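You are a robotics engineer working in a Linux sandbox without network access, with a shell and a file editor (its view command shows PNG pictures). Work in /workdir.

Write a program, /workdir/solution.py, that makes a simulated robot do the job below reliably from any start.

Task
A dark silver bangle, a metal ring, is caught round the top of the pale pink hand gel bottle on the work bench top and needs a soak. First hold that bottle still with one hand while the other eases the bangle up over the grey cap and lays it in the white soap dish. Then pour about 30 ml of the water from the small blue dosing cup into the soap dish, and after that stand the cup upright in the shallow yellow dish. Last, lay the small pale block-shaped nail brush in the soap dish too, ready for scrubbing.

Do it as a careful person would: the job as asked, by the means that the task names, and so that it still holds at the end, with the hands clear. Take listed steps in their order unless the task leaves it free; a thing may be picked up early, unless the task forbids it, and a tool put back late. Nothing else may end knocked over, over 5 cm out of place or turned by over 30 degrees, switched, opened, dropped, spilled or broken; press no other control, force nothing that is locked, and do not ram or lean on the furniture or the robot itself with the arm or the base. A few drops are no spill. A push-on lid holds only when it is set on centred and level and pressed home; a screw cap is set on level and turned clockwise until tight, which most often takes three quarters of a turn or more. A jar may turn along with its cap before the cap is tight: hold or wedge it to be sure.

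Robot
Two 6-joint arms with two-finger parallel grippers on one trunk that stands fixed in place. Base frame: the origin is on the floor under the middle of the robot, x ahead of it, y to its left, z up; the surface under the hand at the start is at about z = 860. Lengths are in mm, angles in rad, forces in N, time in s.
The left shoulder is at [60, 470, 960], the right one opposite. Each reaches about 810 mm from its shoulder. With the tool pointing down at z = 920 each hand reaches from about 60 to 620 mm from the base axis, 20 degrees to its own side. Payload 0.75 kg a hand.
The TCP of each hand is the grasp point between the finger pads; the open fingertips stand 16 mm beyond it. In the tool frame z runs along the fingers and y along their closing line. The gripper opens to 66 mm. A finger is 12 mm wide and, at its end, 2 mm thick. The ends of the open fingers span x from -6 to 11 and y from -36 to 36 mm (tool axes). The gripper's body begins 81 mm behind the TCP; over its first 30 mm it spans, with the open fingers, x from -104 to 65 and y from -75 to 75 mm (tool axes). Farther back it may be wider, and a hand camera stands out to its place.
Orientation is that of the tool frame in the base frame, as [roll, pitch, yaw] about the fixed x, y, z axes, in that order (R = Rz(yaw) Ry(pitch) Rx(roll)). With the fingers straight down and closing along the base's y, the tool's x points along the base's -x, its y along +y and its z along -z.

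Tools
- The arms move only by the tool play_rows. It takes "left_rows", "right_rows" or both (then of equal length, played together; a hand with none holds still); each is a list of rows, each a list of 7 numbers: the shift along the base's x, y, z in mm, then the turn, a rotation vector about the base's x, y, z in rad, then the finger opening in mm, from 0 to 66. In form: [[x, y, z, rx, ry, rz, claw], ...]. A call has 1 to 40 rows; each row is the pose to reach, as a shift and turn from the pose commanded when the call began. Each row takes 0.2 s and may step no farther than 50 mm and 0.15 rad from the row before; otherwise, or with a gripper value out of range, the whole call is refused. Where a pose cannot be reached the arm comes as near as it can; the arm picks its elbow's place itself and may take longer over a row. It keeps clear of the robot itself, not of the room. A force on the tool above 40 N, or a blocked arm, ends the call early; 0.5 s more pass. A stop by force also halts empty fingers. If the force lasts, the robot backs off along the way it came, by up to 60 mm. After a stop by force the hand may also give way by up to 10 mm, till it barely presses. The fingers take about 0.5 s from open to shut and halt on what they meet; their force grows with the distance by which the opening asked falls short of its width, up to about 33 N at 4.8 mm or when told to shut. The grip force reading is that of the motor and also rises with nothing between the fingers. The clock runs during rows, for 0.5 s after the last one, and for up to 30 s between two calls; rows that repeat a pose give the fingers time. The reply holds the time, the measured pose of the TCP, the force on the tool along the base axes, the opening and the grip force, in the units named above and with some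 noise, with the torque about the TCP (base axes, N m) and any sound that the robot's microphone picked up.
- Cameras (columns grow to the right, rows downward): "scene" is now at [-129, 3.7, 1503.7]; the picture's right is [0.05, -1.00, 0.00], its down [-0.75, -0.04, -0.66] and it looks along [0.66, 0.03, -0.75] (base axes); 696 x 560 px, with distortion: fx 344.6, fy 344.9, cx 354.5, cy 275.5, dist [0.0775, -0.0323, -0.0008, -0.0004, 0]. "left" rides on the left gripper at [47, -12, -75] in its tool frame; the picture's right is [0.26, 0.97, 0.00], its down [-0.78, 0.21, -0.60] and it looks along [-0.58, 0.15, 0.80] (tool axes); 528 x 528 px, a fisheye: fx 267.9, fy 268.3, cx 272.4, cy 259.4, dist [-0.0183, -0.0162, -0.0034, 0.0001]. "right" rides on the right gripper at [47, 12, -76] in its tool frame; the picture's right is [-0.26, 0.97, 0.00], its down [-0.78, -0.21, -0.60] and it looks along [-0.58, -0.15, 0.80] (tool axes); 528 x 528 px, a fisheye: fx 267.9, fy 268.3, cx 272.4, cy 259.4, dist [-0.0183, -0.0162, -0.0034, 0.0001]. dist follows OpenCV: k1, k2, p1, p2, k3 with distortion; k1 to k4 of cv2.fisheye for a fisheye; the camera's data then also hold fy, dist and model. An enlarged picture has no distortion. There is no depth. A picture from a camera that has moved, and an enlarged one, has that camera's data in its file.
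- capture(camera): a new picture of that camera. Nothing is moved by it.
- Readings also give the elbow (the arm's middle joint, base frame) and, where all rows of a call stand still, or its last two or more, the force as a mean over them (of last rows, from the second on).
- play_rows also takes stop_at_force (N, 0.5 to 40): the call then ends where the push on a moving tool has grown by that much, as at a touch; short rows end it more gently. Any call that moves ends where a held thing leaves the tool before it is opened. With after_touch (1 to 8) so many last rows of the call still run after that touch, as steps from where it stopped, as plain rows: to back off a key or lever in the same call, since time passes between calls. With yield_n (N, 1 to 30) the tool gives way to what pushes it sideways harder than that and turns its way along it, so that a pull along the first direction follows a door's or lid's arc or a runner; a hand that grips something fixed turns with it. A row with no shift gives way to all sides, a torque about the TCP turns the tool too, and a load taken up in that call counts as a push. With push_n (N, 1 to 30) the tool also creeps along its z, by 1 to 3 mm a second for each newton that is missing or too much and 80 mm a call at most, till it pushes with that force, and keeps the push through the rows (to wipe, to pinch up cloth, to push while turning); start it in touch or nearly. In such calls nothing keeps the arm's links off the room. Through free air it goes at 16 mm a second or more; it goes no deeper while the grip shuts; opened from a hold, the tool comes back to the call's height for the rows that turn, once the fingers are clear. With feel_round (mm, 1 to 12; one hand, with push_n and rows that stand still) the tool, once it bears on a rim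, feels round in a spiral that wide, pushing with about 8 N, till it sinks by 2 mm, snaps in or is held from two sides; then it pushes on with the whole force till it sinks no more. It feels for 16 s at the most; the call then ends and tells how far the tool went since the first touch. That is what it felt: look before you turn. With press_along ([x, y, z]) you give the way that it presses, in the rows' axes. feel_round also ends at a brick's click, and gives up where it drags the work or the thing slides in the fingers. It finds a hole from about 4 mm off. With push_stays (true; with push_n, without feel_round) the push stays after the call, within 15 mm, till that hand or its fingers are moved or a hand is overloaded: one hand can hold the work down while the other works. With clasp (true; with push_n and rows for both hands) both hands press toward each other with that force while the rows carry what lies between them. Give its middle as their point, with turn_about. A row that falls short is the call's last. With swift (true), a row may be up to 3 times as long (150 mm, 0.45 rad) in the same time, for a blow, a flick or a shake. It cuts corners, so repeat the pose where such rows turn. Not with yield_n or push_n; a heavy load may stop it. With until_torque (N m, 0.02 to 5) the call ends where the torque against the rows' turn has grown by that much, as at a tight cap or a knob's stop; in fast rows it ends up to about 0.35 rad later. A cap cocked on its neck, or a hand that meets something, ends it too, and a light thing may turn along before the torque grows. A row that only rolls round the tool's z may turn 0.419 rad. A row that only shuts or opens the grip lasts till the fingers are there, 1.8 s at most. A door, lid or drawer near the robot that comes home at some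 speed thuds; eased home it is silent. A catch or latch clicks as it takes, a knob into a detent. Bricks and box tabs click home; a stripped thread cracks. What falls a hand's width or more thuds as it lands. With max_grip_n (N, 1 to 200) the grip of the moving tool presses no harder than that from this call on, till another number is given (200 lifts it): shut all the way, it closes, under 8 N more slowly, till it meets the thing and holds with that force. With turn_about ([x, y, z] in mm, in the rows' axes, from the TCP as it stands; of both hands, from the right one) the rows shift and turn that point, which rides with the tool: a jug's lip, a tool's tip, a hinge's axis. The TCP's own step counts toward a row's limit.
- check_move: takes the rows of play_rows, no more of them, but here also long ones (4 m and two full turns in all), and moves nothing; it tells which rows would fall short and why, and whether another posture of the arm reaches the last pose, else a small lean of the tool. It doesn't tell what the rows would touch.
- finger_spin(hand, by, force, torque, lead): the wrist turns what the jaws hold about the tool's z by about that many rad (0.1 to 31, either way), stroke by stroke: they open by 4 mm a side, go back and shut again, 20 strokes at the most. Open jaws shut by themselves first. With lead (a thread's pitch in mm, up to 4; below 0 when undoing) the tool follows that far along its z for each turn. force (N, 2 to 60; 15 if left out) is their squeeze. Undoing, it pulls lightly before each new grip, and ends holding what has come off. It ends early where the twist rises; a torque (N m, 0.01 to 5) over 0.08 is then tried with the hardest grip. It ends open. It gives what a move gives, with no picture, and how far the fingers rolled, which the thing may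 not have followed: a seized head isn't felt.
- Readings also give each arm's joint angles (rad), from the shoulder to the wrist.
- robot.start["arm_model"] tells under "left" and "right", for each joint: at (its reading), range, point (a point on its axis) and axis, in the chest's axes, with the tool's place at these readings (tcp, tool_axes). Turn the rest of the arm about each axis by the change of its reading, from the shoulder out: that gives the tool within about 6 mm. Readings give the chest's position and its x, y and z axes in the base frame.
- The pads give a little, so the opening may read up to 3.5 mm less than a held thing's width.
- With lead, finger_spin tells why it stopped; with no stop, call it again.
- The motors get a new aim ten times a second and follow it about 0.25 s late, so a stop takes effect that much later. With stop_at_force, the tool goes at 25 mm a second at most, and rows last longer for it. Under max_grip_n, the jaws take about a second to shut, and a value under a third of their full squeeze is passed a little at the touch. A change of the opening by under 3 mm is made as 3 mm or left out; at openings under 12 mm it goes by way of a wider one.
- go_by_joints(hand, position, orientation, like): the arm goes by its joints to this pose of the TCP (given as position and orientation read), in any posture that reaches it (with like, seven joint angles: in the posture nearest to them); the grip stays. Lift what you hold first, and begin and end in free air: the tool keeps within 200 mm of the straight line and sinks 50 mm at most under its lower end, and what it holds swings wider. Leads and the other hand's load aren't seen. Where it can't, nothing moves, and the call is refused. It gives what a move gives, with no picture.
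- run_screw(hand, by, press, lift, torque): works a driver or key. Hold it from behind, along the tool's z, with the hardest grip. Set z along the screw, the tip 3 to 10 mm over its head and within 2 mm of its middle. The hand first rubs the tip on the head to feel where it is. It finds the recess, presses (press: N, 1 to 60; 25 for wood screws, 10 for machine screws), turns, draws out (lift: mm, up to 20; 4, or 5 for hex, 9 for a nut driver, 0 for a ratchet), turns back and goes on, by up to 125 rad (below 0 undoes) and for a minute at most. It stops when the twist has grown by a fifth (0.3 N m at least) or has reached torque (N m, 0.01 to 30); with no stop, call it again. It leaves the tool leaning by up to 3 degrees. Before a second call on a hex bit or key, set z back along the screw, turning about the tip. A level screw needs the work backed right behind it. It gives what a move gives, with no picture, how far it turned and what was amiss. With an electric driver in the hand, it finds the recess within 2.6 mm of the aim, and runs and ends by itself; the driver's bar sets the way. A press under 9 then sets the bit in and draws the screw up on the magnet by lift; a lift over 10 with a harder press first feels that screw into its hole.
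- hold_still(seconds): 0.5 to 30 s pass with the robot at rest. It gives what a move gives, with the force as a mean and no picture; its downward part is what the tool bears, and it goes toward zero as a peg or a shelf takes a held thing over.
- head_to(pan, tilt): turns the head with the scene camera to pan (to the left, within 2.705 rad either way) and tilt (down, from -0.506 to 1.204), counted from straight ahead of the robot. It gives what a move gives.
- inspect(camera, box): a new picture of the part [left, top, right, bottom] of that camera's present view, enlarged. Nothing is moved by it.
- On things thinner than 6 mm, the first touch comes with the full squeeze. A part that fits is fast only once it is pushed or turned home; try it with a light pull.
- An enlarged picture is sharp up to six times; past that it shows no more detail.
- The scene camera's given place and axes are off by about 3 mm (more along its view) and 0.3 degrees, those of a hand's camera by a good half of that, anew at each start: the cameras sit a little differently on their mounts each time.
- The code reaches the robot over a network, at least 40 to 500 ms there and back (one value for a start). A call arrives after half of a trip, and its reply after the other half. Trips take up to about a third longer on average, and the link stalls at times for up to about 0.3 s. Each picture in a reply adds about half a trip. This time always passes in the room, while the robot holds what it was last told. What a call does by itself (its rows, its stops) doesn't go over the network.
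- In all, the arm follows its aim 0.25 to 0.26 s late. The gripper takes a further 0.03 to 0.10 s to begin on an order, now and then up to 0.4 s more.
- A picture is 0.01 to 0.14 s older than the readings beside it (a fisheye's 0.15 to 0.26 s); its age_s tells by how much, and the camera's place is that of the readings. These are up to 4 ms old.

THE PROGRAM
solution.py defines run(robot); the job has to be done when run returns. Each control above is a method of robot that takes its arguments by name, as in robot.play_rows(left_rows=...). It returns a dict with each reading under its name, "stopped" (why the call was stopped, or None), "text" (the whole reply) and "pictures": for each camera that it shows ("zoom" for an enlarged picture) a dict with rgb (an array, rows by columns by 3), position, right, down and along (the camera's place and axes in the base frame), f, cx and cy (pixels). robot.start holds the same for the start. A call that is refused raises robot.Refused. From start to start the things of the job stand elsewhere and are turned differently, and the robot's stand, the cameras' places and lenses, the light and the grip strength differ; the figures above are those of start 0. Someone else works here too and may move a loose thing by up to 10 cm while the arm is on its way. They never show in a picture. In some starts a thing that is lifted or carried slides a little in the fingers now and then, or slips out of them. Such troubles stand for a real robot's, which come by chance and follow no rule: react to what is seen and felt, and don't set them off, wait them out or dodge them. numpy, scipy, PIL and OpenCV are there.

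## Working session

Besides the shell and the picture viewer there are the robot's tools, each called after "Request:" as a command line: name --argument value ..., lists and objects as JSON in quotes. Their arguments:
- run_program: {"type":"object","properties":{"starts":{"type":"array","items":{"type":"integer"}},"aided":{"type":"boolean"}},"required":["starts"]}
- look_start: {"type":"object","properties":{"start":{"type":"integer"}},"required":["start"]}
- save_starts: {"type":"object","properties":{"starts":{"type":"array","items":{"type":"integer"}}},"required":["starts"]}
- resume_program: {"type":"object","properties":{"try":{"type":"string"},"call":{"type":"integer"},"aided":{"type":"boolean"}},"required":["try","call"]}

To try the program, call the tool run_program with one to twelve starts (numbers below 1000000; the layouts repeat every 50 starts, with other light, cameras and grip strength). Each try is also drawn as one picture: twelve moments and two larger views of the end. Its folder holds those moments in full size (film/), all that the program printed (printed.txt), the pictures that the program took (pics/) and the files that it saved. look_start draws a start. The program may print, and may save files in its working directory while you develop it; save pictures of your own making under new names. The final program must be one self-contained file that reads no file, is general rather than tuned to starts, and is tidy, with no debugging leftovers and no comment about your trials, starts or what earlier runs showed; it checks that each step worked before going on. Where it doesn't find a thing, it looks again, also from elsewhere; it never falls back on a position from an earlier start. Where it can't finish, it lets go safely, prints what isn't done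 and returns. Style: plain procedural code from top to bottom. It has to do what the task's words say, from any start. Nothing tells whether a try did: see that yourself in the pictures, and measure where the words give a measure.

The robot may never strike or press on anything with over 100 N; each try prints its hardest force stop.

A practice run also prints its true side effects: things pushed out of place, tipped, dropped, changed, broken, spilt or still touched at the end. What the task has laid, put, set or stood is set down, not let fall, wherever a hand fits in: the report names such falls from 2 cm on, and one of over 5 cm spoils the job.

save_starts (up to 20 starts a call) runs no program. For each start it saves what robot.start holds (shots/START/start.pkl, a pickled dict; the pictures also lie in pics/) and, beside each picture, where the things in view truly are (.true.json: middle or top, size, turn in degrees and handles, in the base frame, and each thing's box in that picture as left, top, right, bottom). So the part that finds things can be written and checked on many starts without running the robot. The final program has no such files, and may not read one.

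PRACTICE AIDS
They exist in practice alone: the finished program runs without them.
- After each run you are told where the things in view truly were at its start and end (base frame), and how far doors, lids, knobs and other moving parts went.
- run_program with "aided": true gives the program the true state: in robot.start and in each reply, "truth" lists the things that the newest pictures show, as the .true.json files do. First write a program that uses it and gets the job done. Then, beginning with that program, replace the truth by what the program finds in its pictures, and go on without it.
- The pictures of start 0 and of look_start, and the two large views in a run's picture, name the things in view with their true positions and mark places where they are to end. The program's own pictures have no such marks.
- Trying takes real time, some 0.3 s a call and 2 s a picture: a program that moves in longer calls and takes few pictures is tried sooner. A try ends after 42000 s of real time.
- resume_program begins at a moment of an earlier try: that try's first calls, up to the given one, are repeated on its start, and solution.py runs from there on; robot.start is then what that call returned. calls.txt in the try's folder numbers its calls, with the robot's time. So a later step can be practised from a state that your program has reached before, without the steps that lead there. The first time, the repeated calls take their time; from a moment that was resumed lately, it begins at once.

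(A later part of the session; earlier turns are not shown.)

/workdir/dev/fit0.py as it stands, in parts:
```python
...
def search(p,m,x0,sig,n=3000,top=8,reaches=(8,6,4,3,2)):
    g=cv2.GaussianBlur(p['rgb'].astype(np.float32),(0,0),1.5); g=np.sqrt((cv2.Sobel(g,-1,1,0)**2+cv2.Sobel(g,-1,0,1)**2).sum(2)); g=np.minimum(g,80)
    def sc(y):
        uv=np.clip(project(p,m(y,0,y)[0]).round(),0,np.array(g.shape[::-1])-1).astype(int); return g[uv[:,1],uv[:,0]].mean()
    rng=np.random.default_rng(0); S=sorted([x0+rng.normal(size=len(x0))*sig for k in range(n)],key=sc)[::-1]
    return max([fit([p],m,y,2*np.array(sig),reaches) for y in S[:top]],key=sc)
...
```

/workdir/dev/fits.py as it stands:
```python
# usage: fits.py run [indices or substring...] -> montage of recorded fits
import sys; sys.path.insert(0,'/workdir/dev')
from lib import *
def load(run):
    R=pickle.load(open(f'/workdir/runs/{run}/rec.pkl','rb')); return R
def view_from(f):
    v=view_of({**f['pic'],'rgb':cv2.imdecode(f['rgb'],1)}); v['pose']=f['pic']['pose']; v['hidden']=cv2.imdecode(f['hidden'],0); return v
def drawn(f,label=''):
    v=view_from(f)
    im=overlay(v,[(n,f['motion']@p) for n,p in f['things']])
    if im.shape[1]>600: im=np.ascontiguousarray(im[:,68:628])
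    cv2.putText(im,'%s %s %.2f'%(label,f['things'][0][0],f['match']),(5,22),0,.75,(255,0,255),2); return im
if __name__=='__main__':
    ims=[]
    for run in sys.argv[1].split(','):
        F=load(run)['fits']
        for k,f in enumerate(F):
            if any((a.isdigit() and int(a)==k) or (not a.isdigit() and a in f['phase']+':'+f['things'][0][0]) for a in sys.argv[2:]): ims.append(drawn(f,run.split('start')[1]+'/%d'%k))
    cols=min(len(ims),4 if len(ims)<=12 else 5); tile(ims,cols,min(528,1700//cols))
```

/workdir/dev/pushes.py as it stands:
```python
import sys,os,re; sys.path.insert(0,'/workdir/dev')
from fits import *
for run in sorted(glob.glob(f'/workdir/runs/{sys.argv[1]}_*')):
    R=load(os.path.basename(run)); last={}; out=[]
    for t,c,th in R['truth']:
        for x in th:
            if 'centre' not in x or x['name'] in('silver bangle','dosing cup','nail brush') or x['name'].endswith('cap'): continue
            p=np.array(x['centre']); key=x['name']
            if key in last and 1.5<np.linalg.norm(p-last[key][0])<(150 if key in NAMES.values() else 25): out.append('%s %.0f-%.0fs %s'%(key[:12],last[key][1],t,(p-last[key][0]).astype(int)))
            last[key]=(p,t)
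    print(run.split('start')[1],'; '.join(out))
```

Request:
run_program --starts '[173,181,171,156,187,169,164,163,198,152,158,190]' --aided true

```text
start 173: the program ran to its end; ended at 197 s after 112 calls; force stops 0; side effects: none; picture: runs/012_start173/film.png
truly, at the start (base frame, mm): hand gel bottle middle [440.0, -200.0, 926.0], turned 90.0 degrees; silver bangle middle [440.0, -200.0, 955.0], turned 90.0 degrees; soap dish top [513.0, -86.0, 865.0], turned 2.0 degrees; dosing cup middle [422.0, 126.0, 888.0], turned -85.0 degrees; soap dish middle [513.0, -86.0, 883.0], turned 2.0 degrees; coin dish top [318.0, 112.0, 863.0], turned -92.0 degrees; nail brush middle [350.0, -101.0, 866.0], turned 88.0 degrees; hand gel bottle cap middle [440.0, -200.0, 988.0], turned 90.0 degrees; coin dish middle [318.0, 112.0, 870.0], turned -92.0 degrees; rechargeable battery middle [550.0, -220.0, 885.0], turned 90.0 degrees; rechargeable battery middle [570.0, -170.0, 885.0], turned 90.0 degrees; rechargeable battery middle [570.0, -270.0, 885.0], turned 90.0 degrees; measuring jug middle [600.0, 50.0, 932.0], turned -170.0 degrees; rechargeable battery middle [550.0, -320.0, 885.0], turned 90.0 degrees; folded glasses middle [560.0, 240.0, 881.0], turned -98.0 degrees; rechargeable battery middle [570.0, -370.0, 885.0], turned 90.0 degrees
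truly, at the end (base frame, mm): hand gel bottle middle [441.0, -199.0, 927.0], turned 90.0 degrees; soap dish top [511.0, -86.0, 865.0], turned 3.0 degrees; dosing cup middle [319.0, 109.0, 892.0], turned -101.0 degrees; soap dish middle [511.0, -86.0, 883.0], turned 3.0 degrees; coin dish top [318.0, 112.0, 863.0], turned -92.0 degrees; nail brush middle [511.0, -93.0, 878.0], turned 88.0 degrees; hand gel bottle cap middle [441.0, -199.0, 989.0], turned 90.0 degrees; alarm test button middle [603.0, -462.0, 937.0], slid to -0.0 (shut 0.0, open 3.0); rechargeable battery middle [570.0, -370.0, 885.0], turned 90.0 degrees; carbon monoxide alarm middle [601.0, -481.0, 899.0], turned -100.0 degrees; rechargeable battery middle [550.0, -320.0, 885.0], turned 90.0 degrees; refill pot middle [580.0, -610.0, 900.0], turned 90.0 degrees; alarm battery cover middle [657.0, -539.0, 965.0], turned to 165.0 degrees (shut 0.0, open 165.0); travel pot middle [560.0, -695.0, 892.0], turned 90.0 degrees; rechargeable battery middle [570.0, -270.0, 885.0], turned 90.0 degrees; folded glasses middle [560.0, 240.0, 881.0], turned -98.0 degrees
truly, parts that move: alarm test button slides from 0 (shut) to 3 (open) mm: -0 at the start, -0 to -0 on the way, -0 at the end; alarm battery cover turns from 0 (shut) to 165 (open) degrees: 165 at the start, 165 to 165 on the way, 165 at the end; dental drawer slides from 0 (shut) to 350 (open) mm: 0 at the start, 0 to 0 on the way, 0 at the end; ultrasonic start button slides from 0 (shut) to 3 (open) mm: -0 at the start, -0 to -0 on the way, -0 at the end; steriliser button slides from 0 (shut) to 3 (open) mm: -0 at the start, -0 to -0 on the way, -0 at the end
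196 Done, with 31 ml poured.

start 181: the program ran to its end; ended at 241 s after 128 calls; force stops 0; side effects: none; picture: runs/012_start181/film.png
truly, at the start (base frame, mm): hand gel bottle middle [440.0, -100.0, 926.0], turned 90.0 degrees; silver bangle middle [440.0, -100.0, 955.0], turned 90.0 degrees; soap dish top [440.0, 70.0, 865.0], turned 90.0 degrees; dosing cup middle [431.0, 318.0, 888.0], turned 177.0 degrees; soap dish middle [440.0, 70.0, 883.0], turned 90.0 degrees; coin dish top [297.0, 187.0, 863.0], turned 39.0 degrees; nail brush middle [366.0, 68.0, 866.0], turned 92.0 degrees; hand gel bottle cap middle [440.0, -100.0, 988.0], turned 90.0 degrees; coin dish middle [297.0, 187.0, 870.0], turned 39.0 degrees; measuring jug middle [600.0, 150.0, 932.0], turned -170.0 degrees; rechargeable battery middle [570.0, -70.0, 885.0], turned 90.0 degrees; folded glasses middle [560.0, 340.0, 881.0], turned -98.0 degrees; rechargeable battery middle [570.0, -170.0, 885.0], turned 90.0 degrees; rechargeable battery middle [550.0, -220.0, 885.0], turned 90.0 degrees; rechargeable battery middle [570.0, -270.0, 885.0], turned 90.0 degrees; gum shield middle [663.0, 256.0, 867.0], turned 110.0 degrees
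truly, at the end (base frame, mm): hand gel bottle middle [441.0, -98.0, 927.0], turned 90.0 degrees; silver bangle middle [440.0, 71.0, 872.0], turned 53.0 degrees; soap dish top [440.0, 70.0, 865.0], turned 90.0 degrees; dosing cup middle [296.0, 186.0, 892.0], turned 99.0 degrees; soap dish middle [440.0, 70.0, 883.0], turned 90.0 degrees; coin dish top [297.0, 187.0, 863.0], turned 39.0 degrees; nail brush middle [440.0, 71.0, 883.0], turned 88.0 degrees; refill pot middle [580.0, -510.0, 900.0], turned 90.0 degrees; alarm test button middle [603.0, -362.0, 937.0], slid to -0.0 (shut 0.0, open 3.0); travel pot middle [560.0, -595.0, 892.0], turned 90.0 degrees; folded glasses middle [560.0, 340.0, 881.0], turned -98.0 degrees; alarm battery cover middle [657.0, -438.0, 965.0], turned to 165.0 degrees (shut 0.0, open 165.0); carbon monoxide alarm middle [602.0, -380.0, 899.0], turned -100.0 degrees; coin dish middle [297.0, 187.0, 870.0], turned 39.0 degrees; soda cup middle [570.0, -690.0, 900.0], turned 90.0 degrees; rechargeable battery middle [570.0, -270.0, 885.0], turned 90.0 degrees
truly, parts that move: alarm battery cover turns from 0 (shut) to 165 (open) degrees: 165 at the start, 165 to 165 on the way, 165 at the end; alarm test button slides from 0 (shut) to 3 (open) mm: -0 at the start, -0 to -0 on the way, -0 at the end; dental drawer slides from 0 (shut) to 350 (open) mm: 0 at the start, 0 to 0 on the way, 0 at the end; ultrasonic start button slides from 0 (shut) to 3 (open) mm: -0 at the start, -0 to -0 on the way, -0 at the end; pegs drawer slides from 0 (shut) to 350 (open) mm: 0 at the start, 0 to 0 on the way, 0 at the end
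240 Done, with 28 ml poured.

start 171: the program ran to its end; ended at 269 s after 129 calls; force stops 0; side effects: none; picture: runs/012_start171/film.png
truly, at the start (base frame, mm): hand gel bottle middle [490.0, -150.0, 926.0], turned 90.0 degrees; silver bangle middle [490.0, -150.0, 955.0], turned 90.0 degrees; soap dish top [435.0, -14.0, 865.0], turned 165.0 degrees; dosing cup middle [457.0, 255.0, 888.0], turned 36.0 degrees; soap dish middle [435.0, -14.0, 883.0], turned 165.0 degrees; coin dish top [406.0, 120.0, 863.0], turned 2.0 degrees; nail brush middle [429.0, -170.0, 866.0], turned 87.0 degrees; coin dish middle [406.0, 120.0, 870.0], turned 2.0 degrees; hand gel bottle cap middle [490.0, -150.0, 988.0], turned 90.0 degrees; soda cup middle [620.0, -740.0, 900.0], turned 90.0 degrees; travel pot middle [610.0, -645.0, 892.0], turned 90.0 degrees; refill pot middle [630.0, -560.0, 900.0], turned 90.0 degrees; measuring jug middle [650.0, 100.0, 932.0], turned -170.0 degrees; kitchen scale middle [655.0, -920.0, 869.0], turned 0.0 degrees
truly, at the end (base frame, mm): hand gel bottle middle [491.0, -148.0, 927.0], turned 90.0 degrees; silver bangle middle [436.0, -14.0, 872.0], turned 134.0 degrees; soap dish top [435.0, -14.0, 865.0], turned 164.0 degrees; dosing cup middle [408.0, 120.0, 892.0], turned 19.0 degrees; soap dish middle [435.0, -14.0, 883.0], turned 164.0 degrees; coin dish top [406.0, 120.0, 863.0], turned 2.0 degrees; nail brush middle [434.0, -14.0, 883.0], turned 126.0 degrees; hand gel bottle cap middle [491.0, -148.0, 989.0], turned 90.0 degrees; alarm test button middle [653.0, -412.0, 937.0], slid to -0.0 (shut 0.0, open 3.0); refill pot middle [630.0, -560.0, 900.0], turned 90.0 degrees; folded glasses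 middle [610.0, 290.0, 881.0], turned -98.0 degrees; travel pot middle [610.0, -645.0, 892.0], turned 90.0 degrees; carbon monoxide alarm middle [652.0, -430.0, 899.0], turned -100.0 degrees
truly, parts that move: alarm test button slides from 0 (shut) to 3 (open) mm: -0 at the start, -0 to -0 on the way, -0 at the end; alarm battery cover turns from 0 (shut) to 165 (open) degrees: 165 at the start, 165 to 165 on the way, 165 at the end; alarm battery contact slides from 0 (shut) to 2 (open) mm: -0 at the start, -0 to -0 on the way, -0 at the end; dental drawer slides from 0 (shut) to 350 (open) mm: 0 at the start, 0 to 0 on the way, 0 at the end; tester contact slides from 0 (shut) to 2 (open) mm: -0 at the start, -0 to -0 on the way, -0 at the end; pegs drawer slides from 0 (shut) to 350 (open) mm: 0 at the start, 0 to 0 on the way, 0 at the end; ultrasonic start button slides from 0 (shut) to 3 (open) mm: -0 at the start, -0 to -0 on the way, -0 at the end; ultrasonic cleaner lid turns from 0 (shut) to 105 (open) degrees: -0 at the start, -0 to -0 on the way, -0 at the end
210 Setback: the right hand does not see the brush where it was
267 Done, with 30 ml poured.

start 156: the program ran to its end; ended at 206 s after 111 calls; force stops 0; side effects: none; picture: runs/012_start156/film.png
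truly, at the start (base frame, mm): hand gel bottle middle [440.0, -200.0, 926.0], turned 90.0 degrees; silver bangle middle [440.0, -200.0, 955.0], turned 90.0 degrees; soap dish top [509.0, -83.0, 865.0], turned -1.0 degrees; dosing cup middle [457.0, 193.0, 888.0], turned -58.0 degrees; soap dish middle [509.0, -83.0, 883.0], turned -1.0 degrees; coin dish top [315.0, 93.0, 863.0], turned -53.0 degrees; nail brush middle [274.0, -38.0, 866.0], turned 60.0 degrees; hand gel bottle cap middle [440.0, -200.0, 988.0], turned 90.0 degrees; coin dish middle [315.0, 93.0, 870.0], turned -53.0 degrees; rechargeable battery middle [550.0, -220.0, 885.0], turned 90.0 degrees; rechargeable battery middle [570.0, -170.0, 885.0], turned 90.0 degrees; rechargeable battery middle [570.0, -270.0, 885.0], turned 90.0 degrees; rechargeable battery middle [550.0, -320.0, 885.0], turned 90.0 degrees; measuring jug middle [600.0, 50.0, 932.0], turned -170.0 degrees; rechargeable battery middle [570.0, -370.0, 885.0], turned 90.0 degrees; folded glasses middle [560.0, 240.0, 881.0], turned -98.0 degrees
truly, at the end (base frame, mm): hand gel bottle middle [442.0, -199.0, 927.0], turned 90.0 degrees; soap dish top [508.0, -83.0, 865.0], turned -2.0 degrees; dosing cup middle [314.0, 92.0, 892.0], turned -89.0 degrees; soap dish middle [508.0, -83.0, 883.0], turned -2.0 degrees; coin dish top [315.0, 93.0, 863.0], turned -53.0 degrees; nail brush middle [508.0, -85.0, 883.0], turned 72.0 degrees; hand gel bottle cap middle [442.0, -199.0, 989.0], turned 90.0 degrees; alarm test button middle [603.0, -462.0, 937.0], slid to -0.0 (shut 0.0, open 3.0); rechargeable battery middle [570.0, -370.0, 885.0], turned 90.0 degrees; carbon monoxide alarm middle [601.0, -481.0, 899.0], turned -100.0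 degrees; rechargeable battery middle [550.0, -320.0, 885.0], turned 90.0 degrees; refill pot middle [580.0, -610.0, 900.0], turned 90.0 degrees; alarm battery cover middle [657.0, -539.0, 965.0], turned to 165.0 degrees (shut 0.0, open 165.0); travel pot middle [560.0, -695.0, 892.0], turned 90.0 degrees; rechargeable battery middle [570.0, -270.0, 885.0], turned 90.0 degrees; folded glasses middle [560.0, 240.0, 881.0], turned -98.0 degrees
truly, parts that move: alarm test button slides from 0 (shut) to 3 (open) mm: -0 at the start, -0 to -0 on the way, -0 at the end; alarm battery cover turns from 0 (shut) to 165 (open) degrees: 165 at the start, 165 to 165 on the way, 165 at the end; dental drawer slides from 0 (shut) to 350 (open) mm: 0 at the start, 0 to 0 on the way, 0 at the end; ultrasonic start button slides from 0 (shut) to 3 (open) mm: -0 at the start, -0 to -0 on the way, -0 at the end; pegs drawer slides from 0 (shut) to 350 (open) mm: 0 at the start, 0 to 0 on the way, 0 at the end; ultrasonic cleaner lid turns from 0 (shut) to 105 (open) degrees: -0 at the start, -0 to -0 on the way, -0 at the end; steriliser button slides from 0 (shut) to 3 (open) mm: -0 at the start, -0 to -0 on the way, -0 at the end
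204 Done, with 31 ml poured.

start 187: the program ran to its end; ended at 274 s after 130 calls; force stops 0; side effects: none; picture: runs/012_start187/film.png
truly, at the start (base frame, mm): hand gel bottle middle [440.0, -200.0, 926.0], turned 90.0 degrees; silver bangle middle [440.0, -200.0, 955.0], turned 90.0 degrees; soap dish top [471.0, -99.0, 865.0], turned 9.0 degrees; dosing cup middle [476.0, 198.0, 888.0], turned 159.0 degrees; soap dish middle [471.0, -99.0, 883.0], turned 9.0 degrees; coin dish top [306.0, 22.0, 863.0], turned 64.0 degrees; nail brush middle [311.0, -132.0, 866.0], turned -165.0 degrees; hand gel bottle cap middle [440.0, -200.0, 988.0], turned 90.0 degrees; coin dish middle [306.0, 22.0, 870.0], turned 64.0 degrees; rechargeable battery middle [550.0, -220.0, 885.0], turned 90.0 degrees; rechargeable battery middle [570.0, -170.0, 885.0], turned 90.0 degrees; rechargeable battery middle [570.0, -270.0, 885.0], turned 90.0 degrees; rechargeable battery middle [550.0, -320.0, 885.0], turned 90.0 degrees; measuring jug middle [600.0, 50.0, 932.0], turned -170.0 degrees; rechargeable battery middle [570.0, -370.0, 885.0], turned 90.0 degrees; folded glasses middle [560.0, 240.0, 881.0], turned -98.0 degrees
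truly, at the end (base frame, mm): hand gel bottle middle [443.0, -199.0, 927.0], turned 90.0 degrees; soap dish top [471.0, -99.0, 865.0], turned 9.0 degrees; dosing cup middle [303.0, 22.0, 892.0], turned 130.0 degrees; soap dish middle [471.0, -99.0, 883.0], turned 9.0 degrees; coin dish top [306.0, 22.0, 863.0], turned 64.0 degrees; nail brush middle [468.0, -96.0, 877.0], turned 131.0 degrees; hand gel bottle cap middle [443.0, -199.0, 989.0], turned 90.0 degrees; alarm test button middle [603.0, -462.0, 937.0], slid to -0.0 (shut 0.0, open 3.0); rechargeable battery middle [570.0, -370.0, 885.0], turned 90.0 degrees; carbon monoxide alarm middle [601.0, -481.0, 899.0], turned -100.0 degrees; rechargeable battery middle [550.0, -320.0, 885.0], turned 90.0 degrees; refill pot middle [580.0, -610.0, 900.0], turned 90.0 degrees; alarm battery cover middle [657.0, -539.0, 965.0], turned to 165.0 degrees (shut 0.0, open 165.0); travel pot middle [560.0, -695.0, 892.0], turned 90.0 degrees; folded glasses middle [560.0, 240.0, 881.0], turned -98.0 degrees; rechargeable battery middle [570.0, -270.0, 885.0], turned 90.0 degrees
truly, parts that move: alarm test button slides from 0 (shut) to 3 (open) mm: -0 at the start, -0 to -0 on the way, -0 at the end; alarm battery cover turns from 0 (shut) to 165 (open) degrees: 165 at the start, 165 to 165 on the way, 165 at the end; dental drawer slides from 0 (shut) to 350 (open) mm: 0 at the start, 0 to 0 on the way, 0 at the end; ultrasonic start button slides from 0 (shut) to 3 (open) mm: -0 at the start, -0 to -0 on the way, -0 at the end; pegs drawer slides from 0 (shut) to 350 (open) mm: 0 at the start, 0 to 0 on the way, 0 at the end; ultrasonic cleaner lid turns from 0 (shut) to 105 (open) degrees: -0 at the start, -0 to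 -0 on the way, -0 at the end
212 Setback: the right hand does not see the brush where it was
271 Done, with 31 ml poured.

start 169: the program ran to its end; ended at 233 s after 115 calls; force stops 0; side effects: none; picture: runs/012_start169/film.png
truly, at the start (base frame, mm): hand gel bottle middle [490.0, -200.0, 926.0], turned 90.0 degrees; silver bangle middle [490.0, -200.0, 955.0], turned 90.0 degrees; soap dish top [482.0, -67.0, 865.0], turned 77.0 degrees; dosing cup middle [463.0, 220.0, 888.0], turned 145.0 degrees; soap dish middle [482.0, -67.0, 883.0], turned 77.0 degrees; coin dish top [413.0, 96.0, 863.0], turned 128.0 degrees; nail brush middle [318.0, -175.0, 866.0], turned -2.0 degrees; hand gel bottle cap middle [490.0, -200.0, 988.0], turned 90.0 degrees; coin dish middle [413.0, 96.0, 870.0], turned 128.0 degrees; rechargeable battery middle [600.0, -220.0, 885.0], turned 90.0 degrees; rechargeable battery middle [620.0, -170.0, 885.0], turned 90.0 degrees; rechargeable battery middle [620.0, -270.0, 885.0], turned 90.0 degrees; rechargeable battery middle [600.0, -320.0, 885.0], turned 90.0 degrees; rechargeable battery middle [620.0, -370.0, 885.0], turned 90.0 degrees; measuring jug middle [650.0, 50.0, 932.0], turned -170.0 degrees; folded glasses middle [610.0, 240.0, 881.0], turned -98.0 degrees
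truly, at the end (base frame, mm): hand gel bottle middle [492.0, -199.0, 927.0], turned 90.0 degrees; soap dish top [482.0, -67.0, 865.0], turned 77.0 degrees; dosing cup middle [414.0, 95.0, 892.0], turned 136.0 degrees; soap dish middle [482.0, -67.0, 883.0], turned 77.0 degrees; coin dish top [413.0, 96.0, 863.0], turned 128.0 degrees; nail brush middle [484.0, -71.0, 877.0], turned -33.0 degrees; hand gel bottle cap middle [492.0, -199.0, 989.0], turned 90.0 degrees; alarm test button middle [653.0, -462.0, 937.0], slid to -0.0 (shut 0.0, open 3.0); rechargeable battery middle [620.0, -370.0, 885.0], turned 90.0 degrees; rechargeable battery middle [600.0, -320.0, 885.0], turned 90.0 degrees; carbon monoxide alarm middle [651.0, -481.0, 899.0], turned -100.0 degrees; refill pot middle [630.0, -610.0, 900.0], turned 90.0 degrees
truly, parts that move: alarm test button slides from 0 (shut) to 3 (open) mm: -0 at the start, -0 to -0 on the way, -0 at the end; dental drawer slides from 0 (shut) to 350 (open) mm: 0 at the start, 0 to 0 on the way, 0 at the end; alarm battery cover turns from 0 (shut) to 165 (open) degrees: 165 at the start, 165 to 165 on the way, 165 at the end; alarm battery contact slides from 0 (shut) to 2 (open) mm: -0 at the start, -0 to -0 on the way, -0 at the end; ultrasonic start button slides from 0 (shut) to 3 (open) mm: -0 at the start, -0 to -0 on the way, -0 at the end; pegs drawer slides from 0 (shut) to 350 (open) mm: 0 at the start, 0 to 0 on the way, 0 at the end
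231 Done, with 31 ml poured.

start 164: the program ran to its end; ended at 212 s after 120 calls; force stops 0; side effects: none; picture: runs/012_start164/film.png
truly, at the start (base frame, mm): hand gel bottle middle [490.0, -150.0, 926.0], turned 90.0 degrees; silver bangle middle [490.0, -150.0, 955.0], turned 90.0 degrees; soap dish top [424.0, -21.0, 865.0], turned -105.0 degrees; dosing cup middle [471.0, 93.0, 888.0], turned 109.0 degrees; soap dish middle [424.0, -21.0, 883.0], turned -105.0 degrees; coin dish top [439.0, 248.0, 863.0], turned -17.0 degrees; nail brush middle [540.0, -77.0, 866.0], turned -140.0 degrees; hand gel bottle cap middle [490.0, -150.0, 988.0], turned 90.0 degrees; coin dish middle [439.0, 248.0, 870.0], turned -17.0 degrees; rechargeable battery middle [600.0, -170.0, 885.0], turned 90.0 degrees; rechargeable battery middle [600.0, -270.0, 885.0], turned 90.0 degrees; rechargeable battery middle [620.0, -120.0, 885.0], turned 90.0 degrees; rechargeable battery middle [620.0, -220.0, 885.0], turned 90.0 degrees; rechargeable battery middle [620.0, -320.0, 885.0], turned 90.0 degrees; measuring jug middle [650.0, 100.0, 932.0], turned -170.0 degrees
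truly, at the end (base frame, mm): hand gel bottle middle [492.0, -150.0, 927.0], turned 90.0 degrees; silver bangle middle [423.0, -21.0, 872.0], turned 91.0 degrees; soap dish top [424.0, -21.0, 865.0], turned -105.0 degrees; dosing cup middle [441.0, 246.0, 892.0], turned 84.0 degrees; soap dish middle [424.0, -21.0, 883.0], turned -105.0 degrees; coin dish top [439.0, 248.0, 863.0], turned -17.0 degrees; nail brush middle [423.0, -21.0, 883.0], turned -171.0 degrees; coin dish middle [439.0, 248.0, 870.0], turned -17.0 degrees; hand gel bottle cap middle [492.0, -150.0, 989.0], turned 90.0 degrees; alarm test button middle [653.0, -412.0, 937.0], slid to -0.0 (shut 0.0, open 3.0); refill pot middle [630.0, -560.0, 900.0], turned 90.0 degrees; travel pot middle [610.0, -645.0, 892.0], turned 90.0 degrees; carbon monoxide alarm middle [651.0, -431.0, 899.0], turned -100.0 degrees; folded glasses middle [610.0, 290.0, 881.0], turned -98.0 degrees; rechargeable battery middle [620.0, -320.0, 885.0], turned 90.0 degrees; alarm battery cover middle [707.0, -489.0, 965.0], turned to 165.0 degrees (shut 0.0, open 165.0)
truly, parts that move: alarm test button slides from 0 (shut) to 3 (open) mm: -0 at the start, -0 to -0 on the way, -0 at the end; alarm battery cover turns from 0 (shut) to 165 (open) degrees: 165 at the start, 165 to 165 on the way, 165 at the end; dental drawer slides from 0 (shut) to 350 (open) mm: 0 at the start, 0 to 0 on the way, 0 at the end; ultrasonic start button slides from 0 (shut) to 3 (open) mm: -0 at the start, -0 to -0 on the way, -0 at the end; pegs drawer slides from 0 (shut) to 350 (open) mm: 0 at the start, 0 to 0 on the way, 0 at the end; tester probe arm turns from 0 (shut) to 105 (open) degrees: 100 at the start, 100 to 100 on the way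, 100 at the end
210 Done, with 30 ml poured.

start 163: the program ran to its end; ended at 240 s after 118 calls; force stops 0; side effects: none; picture: runs/012_start163/film.png
truly, at the start (base frame, mm): hand gel bottle middle [490.0, -200.0, 926.0], turned 90.0 degrees; silver bangle middle [490.0, -200.0, 955.0], turned 90.0 degrees; soap dish top [488.0, -82.0, 865.0], turned -91.0 degrees; dosing cup middle [462.0, 237.0, 888.0], turned 122.0 degrees; soap dish middle [488.0, -82.0, 883.0], turned -91.0 degrees; coin dish top [332.0, -12.0, 863.0], turned 176.0 degrees; nail brush middle [369.0, -109.0, 866.0], turned 134.0 degrees; hand gel bottle cap middle [490.0, -200.0, 988.0], turned 90.0 degrees; coin dish middle [332.0, -12.0, 870.0], turned 176.0 degrees; rechargeable battery middle [600.0, -220.0, 885.0], turned 90.0 degrees; rechargeable battery middle [620.0, -170.0, 885.0], turned 90.0 degrees; rechargeable battery middle [620.0, -270.0, 885.0], turned 90.0 degrees; rechargeable battery middle [600.0, -320.0, 885.0], turned 90.0 degrees; folded glasses middle [610.0, 240.0, 881.0], turned -98.0 degrees; measuring jug middle [650.0, 50.0, 932.0], turned -170.0 degrees; rechargeable battery middle [620.0, -370.0, 885.0], turned 90.0 degrees
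truly, at the end (base frame, mm): hand gel bottle middle [492.0, -199.0, 927.0], turned 90.0 degrees; soap dish top [488.0, -82.0, 865.0], turned -91.0 degrees; dosing cup middle [331.0, -12.0, 892.0], turned 93.0 degrees; soap dish middle [488.0, -82.0, 883.0], turned -91.0 degrees; coin dish top [332.0, -12.0, 863.0], turned 176.0 degrees; nail brush middle [491.0, -88.0, 877.0], turned 137.0 degrees; hand gel bottle cap middle [492.0, -199.0, 989.0], turned 90.0 degrees; alarm test button middle [653.0, -462.0, 937.0], slid to -0.0 (shut 0.0, open 3.0); rechargeable battery middle [620.0, -370.0, 885.0], turned 90.0 degrees; rechargeable battery middle [600.0, -320.0, 885.0], turned 90.0 degrees; carbon monoxide alarm middle [651.0, -481.0, 899.0], turned -100.0 degrees; refill pot middle [630.0, -610.0, 900.0], turned 90.0 degrees
truly, parts that move: alarm test button slides from 0 (shut) to 3 (open) mm: -0 at the start, -0 to -0 on the way, -0 at the end; dental drawer slides from 0 (shut) to 350 (open) mm: 0 at the start, 0 to 0 on the way, 0 at the end; tester contact slides from 0 (shut) to 2 (open) mm: -0 at the start, -0 to -0 on the way, -0 at the end; ultrasonic start button slides from 0 (shut) to 3 (open) mm: -0 at the start, -0 to -0 on the way, -0 at the end; pegs drawer slides from 0 (shut) to 350 (open) mm: 0 at the start, 0 to 0 on the way, 0 at the end; ultrasonic cleaner lid turns from 0 (shut) to 105 (open) degrees: -0 at the start, -0 to -0 on the way, -0 at the end
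237 Done, with 32 ml poured.

start 198: the program ran to its end; ended at 227 s after 111 calls; force stops 0; side effects: none; picture: runs/012_start198/film.png
truly, at the start (base frame, mm): hand gel bottle middle [390.0, -100.0, 926.0], turned 90.0 degrees; silver bangle middle [390.0, -100.0, 955.0], turned 90.0 degrees; soap dish top [395.0, 84.0, 865.0], turned -89.0 degrees; dosing cup middle [404.0, 318.0, 888.0], turned -115.0 degrees; soap dish middle [395.0, 84.0, 883.0], turned -89.0 degrees; coin dish top [240.0, 226.0, 863.0], turned 109.0 degrees; nail brush middle [226.0, 52.0, 866.0], turned 123.0 degrees; coin dish middle [240.0, 226.0, 870.0], turned 109.0 degrees; measuring jug middle [550.0, 150.0, 932.0], turned -170.0 degrees; hand gel bottle cap middle [390.0, -100.0, 988.0], turned 90.0 degrees; folded glasses middle [510.0, 340.0, 881.0], turned -98.0 degrees; alarm test button middle [553.0, -362.0, 937.0], slid to -0.0 (shut 0.0, open 3.0); refill pot middle [530.0, -510.0, 900.0], turned 90.0 degrees; alarm battery cover middle [607.0, -439.0, 965.0], turned to 165.0 degrees (shut 0.0, open 165.0); travel pot middle [510.0, -595.0, 892.0], turned 90.0 degrees; carbon monoxide alarm middle [551.0, -381.0, 899.0], turned -100.0 degrees
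truly, at the end (base frame, mm): hand gel bottle middle [394.0, -99.0, 927.0], turned 89.0 degrees; silver bangle middle [394.0, 85.0, 872.0], turned 53.0 degrees; soap dish top [395.0, 84.0, 865.0], turned -89.0 degrees; dosing cup middle [241.0, 223.0, 892.0], turned -155.0 degrees; soap dish middle [395.0, 84.0, 883.0], turned -89.0 degrees; coin dish top [240.0, 226.0, 863.0], turned 109.0 degrees; nail brush middle [394.0, 85.0, 883.0], turned 118.0 degrees; refill pot middle [530.0, -510.0, 900.0], turned 90.0 degrees; travel pot middle [510.0, -595.0, 892.0], turned 90.0 degrees; alarm test button middle [553.0, -362.0, 937.0], slid to -0.0 (shut 0.0, open 3.0); alarm battery cover middle [607.0, -439.0, 965.0], turned to 165.0 degrees (shut 0.0, open 165.0); folded glasses middle [510.0, 340.0, 881.0], turned -98.0 degrees; carbon monoxide alarm middle [551.0, -381.0, 899.0], turned -100.0 degrees; coin dish middle [240.0, 226.0, 870.0], turned 109.0 degrees; soda cup middle [520.0, -690.0, 900.0], turned 90.0 degrees; rechargeable battery middle [520.0, -270.0, 885.0], turned 90.0 degrees
truly, parts that move: alarm test button slides from 0 (shut) to 3 (open) mm: -0 at the start, -0 to -0 on the way, -0 at the end; alarm battery cover turns from 0 (shut) to 165 (open) degrees: 165 at the start, 165 to 165 on the way, 165 at the end; dental drawer slides from 0 (shut) to 350 (open) mm: 0 at the start, 0 to 0 on the way, 0 at the end; ultrasonic start button slides from 0 (shut) to 3 (open) mm: -0 at the start, -0 to -0 on the way, -0 at the end; pegs drawer slides from 0 (shut) to 350 (open) mm: 0 at the start, 0 to 0 on the way, 0 at the end
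224 Done, with 29 ml poured.

start 152: the program ran to its end; ended at 208 s after 112 calls; force stops 0; side effects: none; picture: runs/012_start152/film.png
truly, at the start (base frame, mm): hand gel bottle middle [440.0, -200.0, 926.0], turned 90.0 degrees; silver bangle middle [440.0, -200.0, 955.0], turned 90.0 degrees; soap dish top [444.0, 87.0, 865.0], turned 88.0 degrees; dosing cup middle [329.0, 177.0, 888.0], turned -158.0 degrees; soap dish middle [444.0, 87.0, 883.0], turned 88.0 degrees; coin dish top [291.0, 14.0, 863.0], turned 135.0 degrees; nail brush middle [326.0, -247.0, 866.0], turned -92.0 degrees; hand gel bottle cap middle [440.0, -200.0, 988.0], turned 90.0 degrees; coin dish middle [291.0, 14.0, 870.0], turned 135.0 degrees; rechargeable battery middle [570.0, -170.0, 885.0], turned 90.0 degrees; rechargeable battery middle [550.0, -320.0, 885.0], turned 90.0 degrees; rechargeable battery middle [570.0, -270.0, 885.0], turned 90.0 degrees; measuring jug middle [600.0, 50.0, 932.0], turned -170.0 degrees; folded glasses middle [560.0, 240.0, 881.0], turned -98.0 degrees; rechargeable battery middle [570.0, -370.0, 885.0], turned 90.0 degrees; comb middle [660.0, -150.0, 862.0], turned -92.0 degrees
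truly, at the end (base frame, mm): hand gel bottle middle [443.0, -200.0, 927.0], turned 90.0 degrees; soap dish top [444.0, 87.0, 865.0], turned 88.0 degrees; dosing cup middle [298.0, 7.0, 892.0], turned 147.0 degrees; soap dish middle [444.0, 87.0, 883.0], turned 88.0 degrees; coin dish top [291.0, 14.0, 863.0], turned 135.0 degrees; nail brush middle [449.0, 90.0, 877.0], turned -124.0 degrees; hand gel bottle cap middle [443.0, -200.0, 989.0], turned 90.0 degrees; alarm test button middle [603.0, -462.0, 937.0], slid to -0.0 (shut 0.0, open 3.0); rechargeable battery middle [570.0, -370.0, 885.0], turned 90.0 degrees; carbon monoxide alarm middle [601.0, -481.0, 899.0], turned -100.0 degrees; refill pot middle [580.0, -610.0, 900.0], turned 90.0 degrees; rechargeable battery middle [550.0, -320.0, 885.0], turned 90.0 degrees; alarm battery cover middle [657.0, -539.0, 965.0], turned to 165.0 degrees (shut 0.0, open 165.0); travel pot middle [560.0, -695.0, 892.0], turned 90.0 degrees; folded glasses middle [560.0, 240.0, 881.0], turned -98.0 degrees; rechargeable battery middle [570.0, -270.0, 885.0], turned 90.0 degrees
truly, parts that move: alarm battery cover turns from 0 (shut) to 165 (open) degrees: 165 at the start, 165 to 165 on the way, 165 at the end; alarm test button slides from 0 (shut) to 3 (open) mm: -0 at the start, -0 to -0 on the way, -0 at the end; tester probe arm turns from 0 (shut) to 105 (open) degrees: 100 at the start, 100 to 100 on the way, 100 at the end; dental drawer slides from 0 (shut) to 350 (open) mm: 0 at the start, 0 to 0 on the way, 0 at the end; tester contact slides from 0 (shut) to 2 (open) mm: -0 at the start, -0 to -0 on the way, -0 at the end; pegs drawer slides from 0 (shut) to 350 (open) mm: 0 at the start, 0 to 0 on the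 way, 0 at the end; ultrasonic start button slides from 0 (shut) to 3 (open) mm: -0 at the start, -0 to -0 on the way, -0 at the end
206 Done, with 29 ml poured.

start 158: the program ran to its end; ended at 206 s after 114 calls; force stops 0; side effects: none; picture: runs/012_start158/film.png
truly, at the start (base frame, mm): hand gel bottle middle [490.0, -100.0, 926.0], turned 90.0 degrees; silver bangle middle [490.0, -100.0, 955.0], turned 90.0 degrees; soap dish top [529.0, 8.0, 865.0], turned -10.0 degrees; dosing cup middle [519.0, 335.0, 888.0], turned -68.0 degrees; soap dish middle [529.0, 8.0, 883.0], turned -10.0 degrees; coin dish top [398.0, 213.0, 863.0], turned -82.0 degrees; nail brush middle [420.0, -123.0, 866.0], turned 36.0 degrees; coin dish middle [398.0, 213.0, 870.0], turned -82.0 degrees; hand gel bottle cap middle [490.0, -100.0, 988.0], turned 90.0 degrees; soda cup middle [620.0, -690.0, 900.0], turned 90.0 degrees; travel pot middle [610.0, -595.0, 892.0], turned 90.0 degrees; refill pot middle [630.0, -510.0, 900.0], turned 90.0 degrees; kitchen scale middle [655.0, -870.0, 869.0], turned 0.0 degrees; measuring jug middle [650.0, 150.0, 932.0], turned -170.0 degrees
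truly, at the end (base frame, mm): hand gel bottle middle [491.0, -99.0, 927.0], turned 90.0 degrees; silver bangle middle [529.0, 10.0, 872.0], turned 104.0 degrees; soap dish top [529.0, 8.0, 865.0], turned -10.0 degrees; dosing cup middle [399.0, 213.0, 892.0], turned -100.0 degrees; soap dish middle [529.0, 8.0, 883.0], turned -10.0 degrees; coin dish top [398.0, 213.0, 863.0], turned -82.0 degrees; nail brush middle [524.0, 8.0, 876.0], turned 16.0 degrees; coin dish middle [398.0, 213.0, 870.0], turned -82.0 degrees; refill pot middle [630.0, -510.0, 900.0], turned 90.0 degrees; travel pot middle [610.0, -595.0, 892.0], turned 90.0 degrees; alarm test button middle [653.0, -362.0, 937.0], slid to -0.0 (shut 0.0, open 3.0); folded glasses middle [610.0, 340.0, 881.0], turned -98.0 degrees; alarm battery cover middle [707.0, -439.0, 965.0], turned to 165.0 degrees (shut 0.0, open 165.0); carbon monoxide alarm middle [651.0, -381.0, 899.0], turned -100.0 degrees
truly, parts that move: alarm test button slides from 0 (shut) to 3 (open) mm: -0 at the start, -0 to -0 on the way, -0 at the end; dental drawer slides from 0 (shut) to 350 (open) mm: 0 at the start, 0 to 0 on the way, 0 at the end; tester contact slides from 0 (shut) to 2 (open) mm: -0 at the start, -0 to -0 on the way, -0 at the end; alarm battery cover turns from 0 (shut) to 165 (open) degrees: 165 at the start, 165 to 165 on the way, 165 at the end; ultrasonic start button slides from 0 (shut) to 3 (open) mm: -0 at the start, -0 to -0 on the way, -0 at the end; pegs drawer slides from 0 (shut) to 350 (open) mm: 0 at the start, 0 to 0 on the way, 0 at the end; ultrasonic cleaner lid turns from 0 (shut) to 105 (open) degrees: -0 at the start, -0 to -0 on the way, -0 at the end
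203 Done, with 29 ml poured.

start 190: the program ran to its end; ended at 211 s after 113 calls; force stops 0; side effects: none; picture: runs/012_start190/film.png
truly, at the start (base frame, mm): hand gel bottle middle [490.0, -200.0, 926.0], turned 90.0 degrees; silver bangle middle [490.0, -200.0, 955.0], turned 90.0 degrees; soap dish top [442.0, -16.0, 865.0], turned -90.0 degrees; dosing cup middle [502.0, 172.0, 888.0], turned -58.0 degrees; soap dish middle [442.0, -16.0, 883.0], turned -90.0 degrees; coin dish top [334.0, 130.0, 863.0], turned 119.0 degrees; nail brush middle [537.0, -118.0, 866.0], turned -172.0 degrees; hand gel bottle cap middle [490.0, -200.0, 988.0], turned 90.0 degrees; coin dish middle [334.0, 130.0, 870.0], turned 119.0 degrees; rechargeable battery middle [600.0, -220.0, 885.0], turned 90.0 degrees; rechargeable battery middle [620.0, -170.0, 885.0], turned 90.0 degrees; rechargeable battery middle [600.0, -320.0, 885.0], turned 90.0 degrees; rechargeable battery middle [620.0, -270.0, 885.0], turned 90.0 degrees; folded glasses middle [610.0, 240.0, 881.0], turned -98.0 degrees; measuring jug middle [650.0, 50.0, 932.0], turned -170.0 degrees; rechargeable battery middle [620.0, -370.0, 885.0], turned 90.0 degrees
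truly, at the end (base frame, mm): hand gel bottle middle [492.0, -200.0, 927.0], turned 90.0 degrees; soap dish top [442.0, -16.0, 865.0], turned -90.0 degrees; dosing cup middle [335.0, 128.0, 892.0], turned -76.0 degrees; soap dish middle [442.0, -16.0, 883.0], turned -90.0 degrees; coin dish top [334.0, 130.0, 863.0], turned 119.0 degrees; nail brush middle [446.0, -14.0, 877.0], turned -125.0 degrees; hand gel bottle cap middle [492.0, -200.0, 989.0], turned 90.0 degrees; alarm test button middle [653.0, -462.0, 937.0], slid to -0.0 (shut 0.0, open 3.0); rechargeable battery middle [620.0, -370.0, 885.0], turned 90.0 degrees; rechargeable battery middle [600.0, -320.0, 885.0], turned 90.0 degrees; carbon monoxide alarm middle [651.0, -481.0, 899.0], turned -100.0 degrees; refill pot middle [630.0, -610.0, 900.0], turned 90.0 degrees
truly, parts that move: alarm test button slides from 0 (shut) to 3 (open) mm: -0 at the start, -0 to -0 on the way, -0 at the end; alarm battery cover turns from 0 (shut) to 165 (open) degrees: 165 at the start, 165 to 165 on the way, 165 at the end; dental drawer slides from 0 (shut) to 350 (open) mm: 0 at the start, 0 to 0 on the way, 0 at the end; ultrasonic start button slides from 0 (shut) to 3 (open) mm: -0 at the start, -0 to -0 on the way, -0 at the end; ultrasonic cleaner lid turns from 0 (shut) to 105 (open) degrees: -0 at the start, -0 to -0 on the way, -0 at the end; pegs drawer slides from 0 (shut) to 350 (open) mm: 0 at the start, 0 to 0 on the way, 0 at the end
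209 Done, with 30 ml poured.
```

```bash
cd /workdir && export OMP_NUM_THREADS=1 OPENBLAS_NUM_THREADS=1
cp -r src /tmp/src_012; python dev/pushes.py 012 | cut -c1-170 | head -70; for r in runs/012_*; do echo $r $(grep -h "WATER" $r/log.txt | awk '{print $4}' | tr '\n' ' ') $(grep -c "TEXT" $r/log.txt); done; grep -h "TEXT" runs/012_*/log.txt | cut -c1-150 | head -20
```

```text
152 
156 
158 
163 
164 
169 hand gel bot 49-50s [ 1 -2  0]
171 hand gel bot 45-46s [-1  1  1]
173 
181 
187 hand gel bot 35-36s [2 0 1]
190 
198 hand gel bot 31-33s [2 0 1]; hand gel bot 49-50s [ 1 -2  0]
runs/012_start152 44.4 15.3 0
runs/012_start156 44.1 12.8 0
runs/012_start158 44.1 14.6 0
runs/012_start163 44.4 12.3 0
runs/012_start164 44.2 14.1 0
runs/012_start169 44.1 12.6 0
runs/012_start171 44.1 14.5 0
runs/012_start173 44.1 12.7 0
runs/012_start181 44.4 18.1 16.1 0
runs/012_start187 44.4 13.3 0
runs/012_start190 44.1 13.8 0
runs/012_start198 44.4 15.0 0
```

```bash
cd /workdir && export OMP_NUM_THREADS=1 OPENBLAS_NUM_THREADS=1 && cat > dev/margins2.py <<'E'
import sys,re,glob,collections,numpy as np
S=collections.defaultdict(list)
for r in sorted(glob.glob(f'/workdir/runs/{sys.argv[1]}_*')):
    last=None
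    for l in open(r+'/log.txt'):
        m=re.search(r'FIT (\d+) (\S+) (.+?) match (\S+) d \[(.*?)\].*search (\d+)',l)
        if m and 'unmoved' not in m[2]:
            ph=m[2].split('/'); key=(ph[0][:5]+'/'+'/'.join(ph[-2:]) if 'look' in ph[-1] else '/'.join(ph[-2:]),m[3])
            if 'look' in ph[-1]:
                n=n+1 if last==key else 1; last=key; key=(key[0]+str(min(n,4)),key[1])
            S[key].append((float(m[4]),np.linalg.norm(np.array(m[5].split(),float)),r[-3:]+'/'+m[1]))
for k,a in S.items():
    a.sort(); d=sorted(a,key=lambda x:-x[1])
    print('%-42s %-16s n %3d low %s  med %.2f  far %s'%(*k,len(a),' '.join('%.2f(%s)'%(x[0],x[2]) for x in a[:2]),a[len(a)//2][0],'%.0f(%s)'%d[0][1:]))
E
python dev/margins2.py 012
```

```text
seen_from_head/placed                      bottle           n  35 low 0.70(152/0) 0.72(152/17)  med 0.79  far 22(169/0)
seen_from_head/placed                      soap dish        n  81 low 0.23(171/6) 0.25(171/18)  med 0.67  far 22(171/16)
find/seen_on_bottle                        bangle           n  24 low 0.11(181/21) 0.12(171/38)  med 0.61  far 1(156/19)
seen_from_head/placed                      cup              n  36 low 0.66(156/44) 0.66(198/45)  med 0.78  far 10(152/44)
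seen_from_head/placed                      yellow dish      n  24 low 0.58(190/4) 0.60(173/45)  med 0.70  far 4(190/4)
seen_from_head/placed                      brush            n  40 low 0.01(187/61) 0.01(187/62)  med 0.87  far 39(171/79)
soak_/hold_bottle/look1                    bottle           n  12 low 0.70(173/6) 0.71(158/6)  med 0.76  far 23(173/6)
soak_/hold_bottle/look2                    bottle           n  12 low 0.51(163/7) 0.58(171/24)  med 0.63  far 22(173/7)
soak_/hold_bottle/look3                    bottle           n  12 low 0.57(163/8) 0.59(158/8)  med 0.66  far 5(156/8)
soak_/ease_off_bottle/look1                front of bangle  n  12 low 0.67(187/9) 0.68(173/9)  med 0.74  far 18(171/26)
soak_/ease_off_bottle/look2                front of bangle  n  12 low 0.62(164/10) 0.63(187/10)  med 0.68  far 9(171/27)
soak_/ease_off_bottle/look3                front of bangle  n  12 low 0.65(181/11) 0.65(164/11)  med 0.71  far 5(158/11)
soak_/lay_in_soap_dish/look1               soap dish        n  12 low 0.82(158/13) 0.85(164/13)  med 0.93  far 13(164/13)
soak_/lay_in_soap_dish/look2               soap dish        n  12 low 0.77(198/17) 0.79(181/15)  med 0.89  far 3(158/15)
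pour_water/measure_standing_water          cup              n  12 low 0.70(198/29) 0.74(152/28)  med 0.80  far 0(198/29)
pour_/take_cup/look1                       cup              n  12 low 0.61(158/30) 0.69(163/29)  med 0.71  far 11(158/30)
pour_/take_cup/look2                       cup              n  12 low 0.71(181/32) 0.72(158/31)  med 0.77  far 11(163/30)
pour_/take_cup/look3                       cup              n  12 low 0.69(173/31) 0.76(169/33)  med 0.79  far 4(152/31)
pour_/pour/look1                           soap dish        n  12 low 0.92(173/34) 0.93(163/34)  med 0.94  far 8(198/35)
pour_/pour/look2                           soap dish        n  12 low 0.82(163/36) 0.85(187/38)  med 0.93  far 4(163/36)
pour_water/measure_held_water              cup              n  13 low 0.87(156/37) 0.88(158/38)  med 0.90  far 21(173/37)
stand/stand_cup/look1                      yellow dish      n  12 low 0.94(187/41) 0.95(152/39)  med 0.98  far 6(198/40)
stand/stand_cup/look2                      yellow dish      n  12 low 0.74(169/43) 0.77(152/41)  med 0.94  far 9(152/41)
lay_b/take_brush/look1                     brush            n  12 low 0.86(173/52) 0.90(171/71)  med 0.95  far 9(169/54)
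lay_b/take_brush/look2                     brush            n  12 low 0.04(187/55) 0.37(171/72)  med 0.97  far 37(171/72)
lay_b/lay_in_soap_dish/look1               soap dish        n  12 low 0.88(169/58) 0.89(158/59)  med 0.91  far 10(173/56)
lay_b/lay_in_soap_dish/look2               soap dish        n  12 low 0.81(158/61) 0.81(169/60)  med 0.90  far 4(173/58)
lay_b/lay_in_soap_dish/look3               soap dish        n   1 low 0.87(164/63)  med 0.87  far 1(164/63)
soak_/lay_in_soap_dish/look3               soap dish        n   5 low 0.70(181/17) 0.81(187/17)  med 0.83  far 3(169/17)
lay_b/take_brush/look3                     brush            n   2 low 0.97(187/73) 0.98(171/90)  med 0.98  far 8(187/73)
lay_b/take_brush/look4                     brush            n   2 low 0.98(171/91) 0.98(187/74)  med 0.98  far 12(187/74)
pour_/pour/look3                           soap dish        n   1 low 0.91(181/41)  med 0.91  far 1(181/41)
pour_/pour/look4                           soap dish        n   1 low 0.85(181/43)  med 0.85  far 2(181/43)
```

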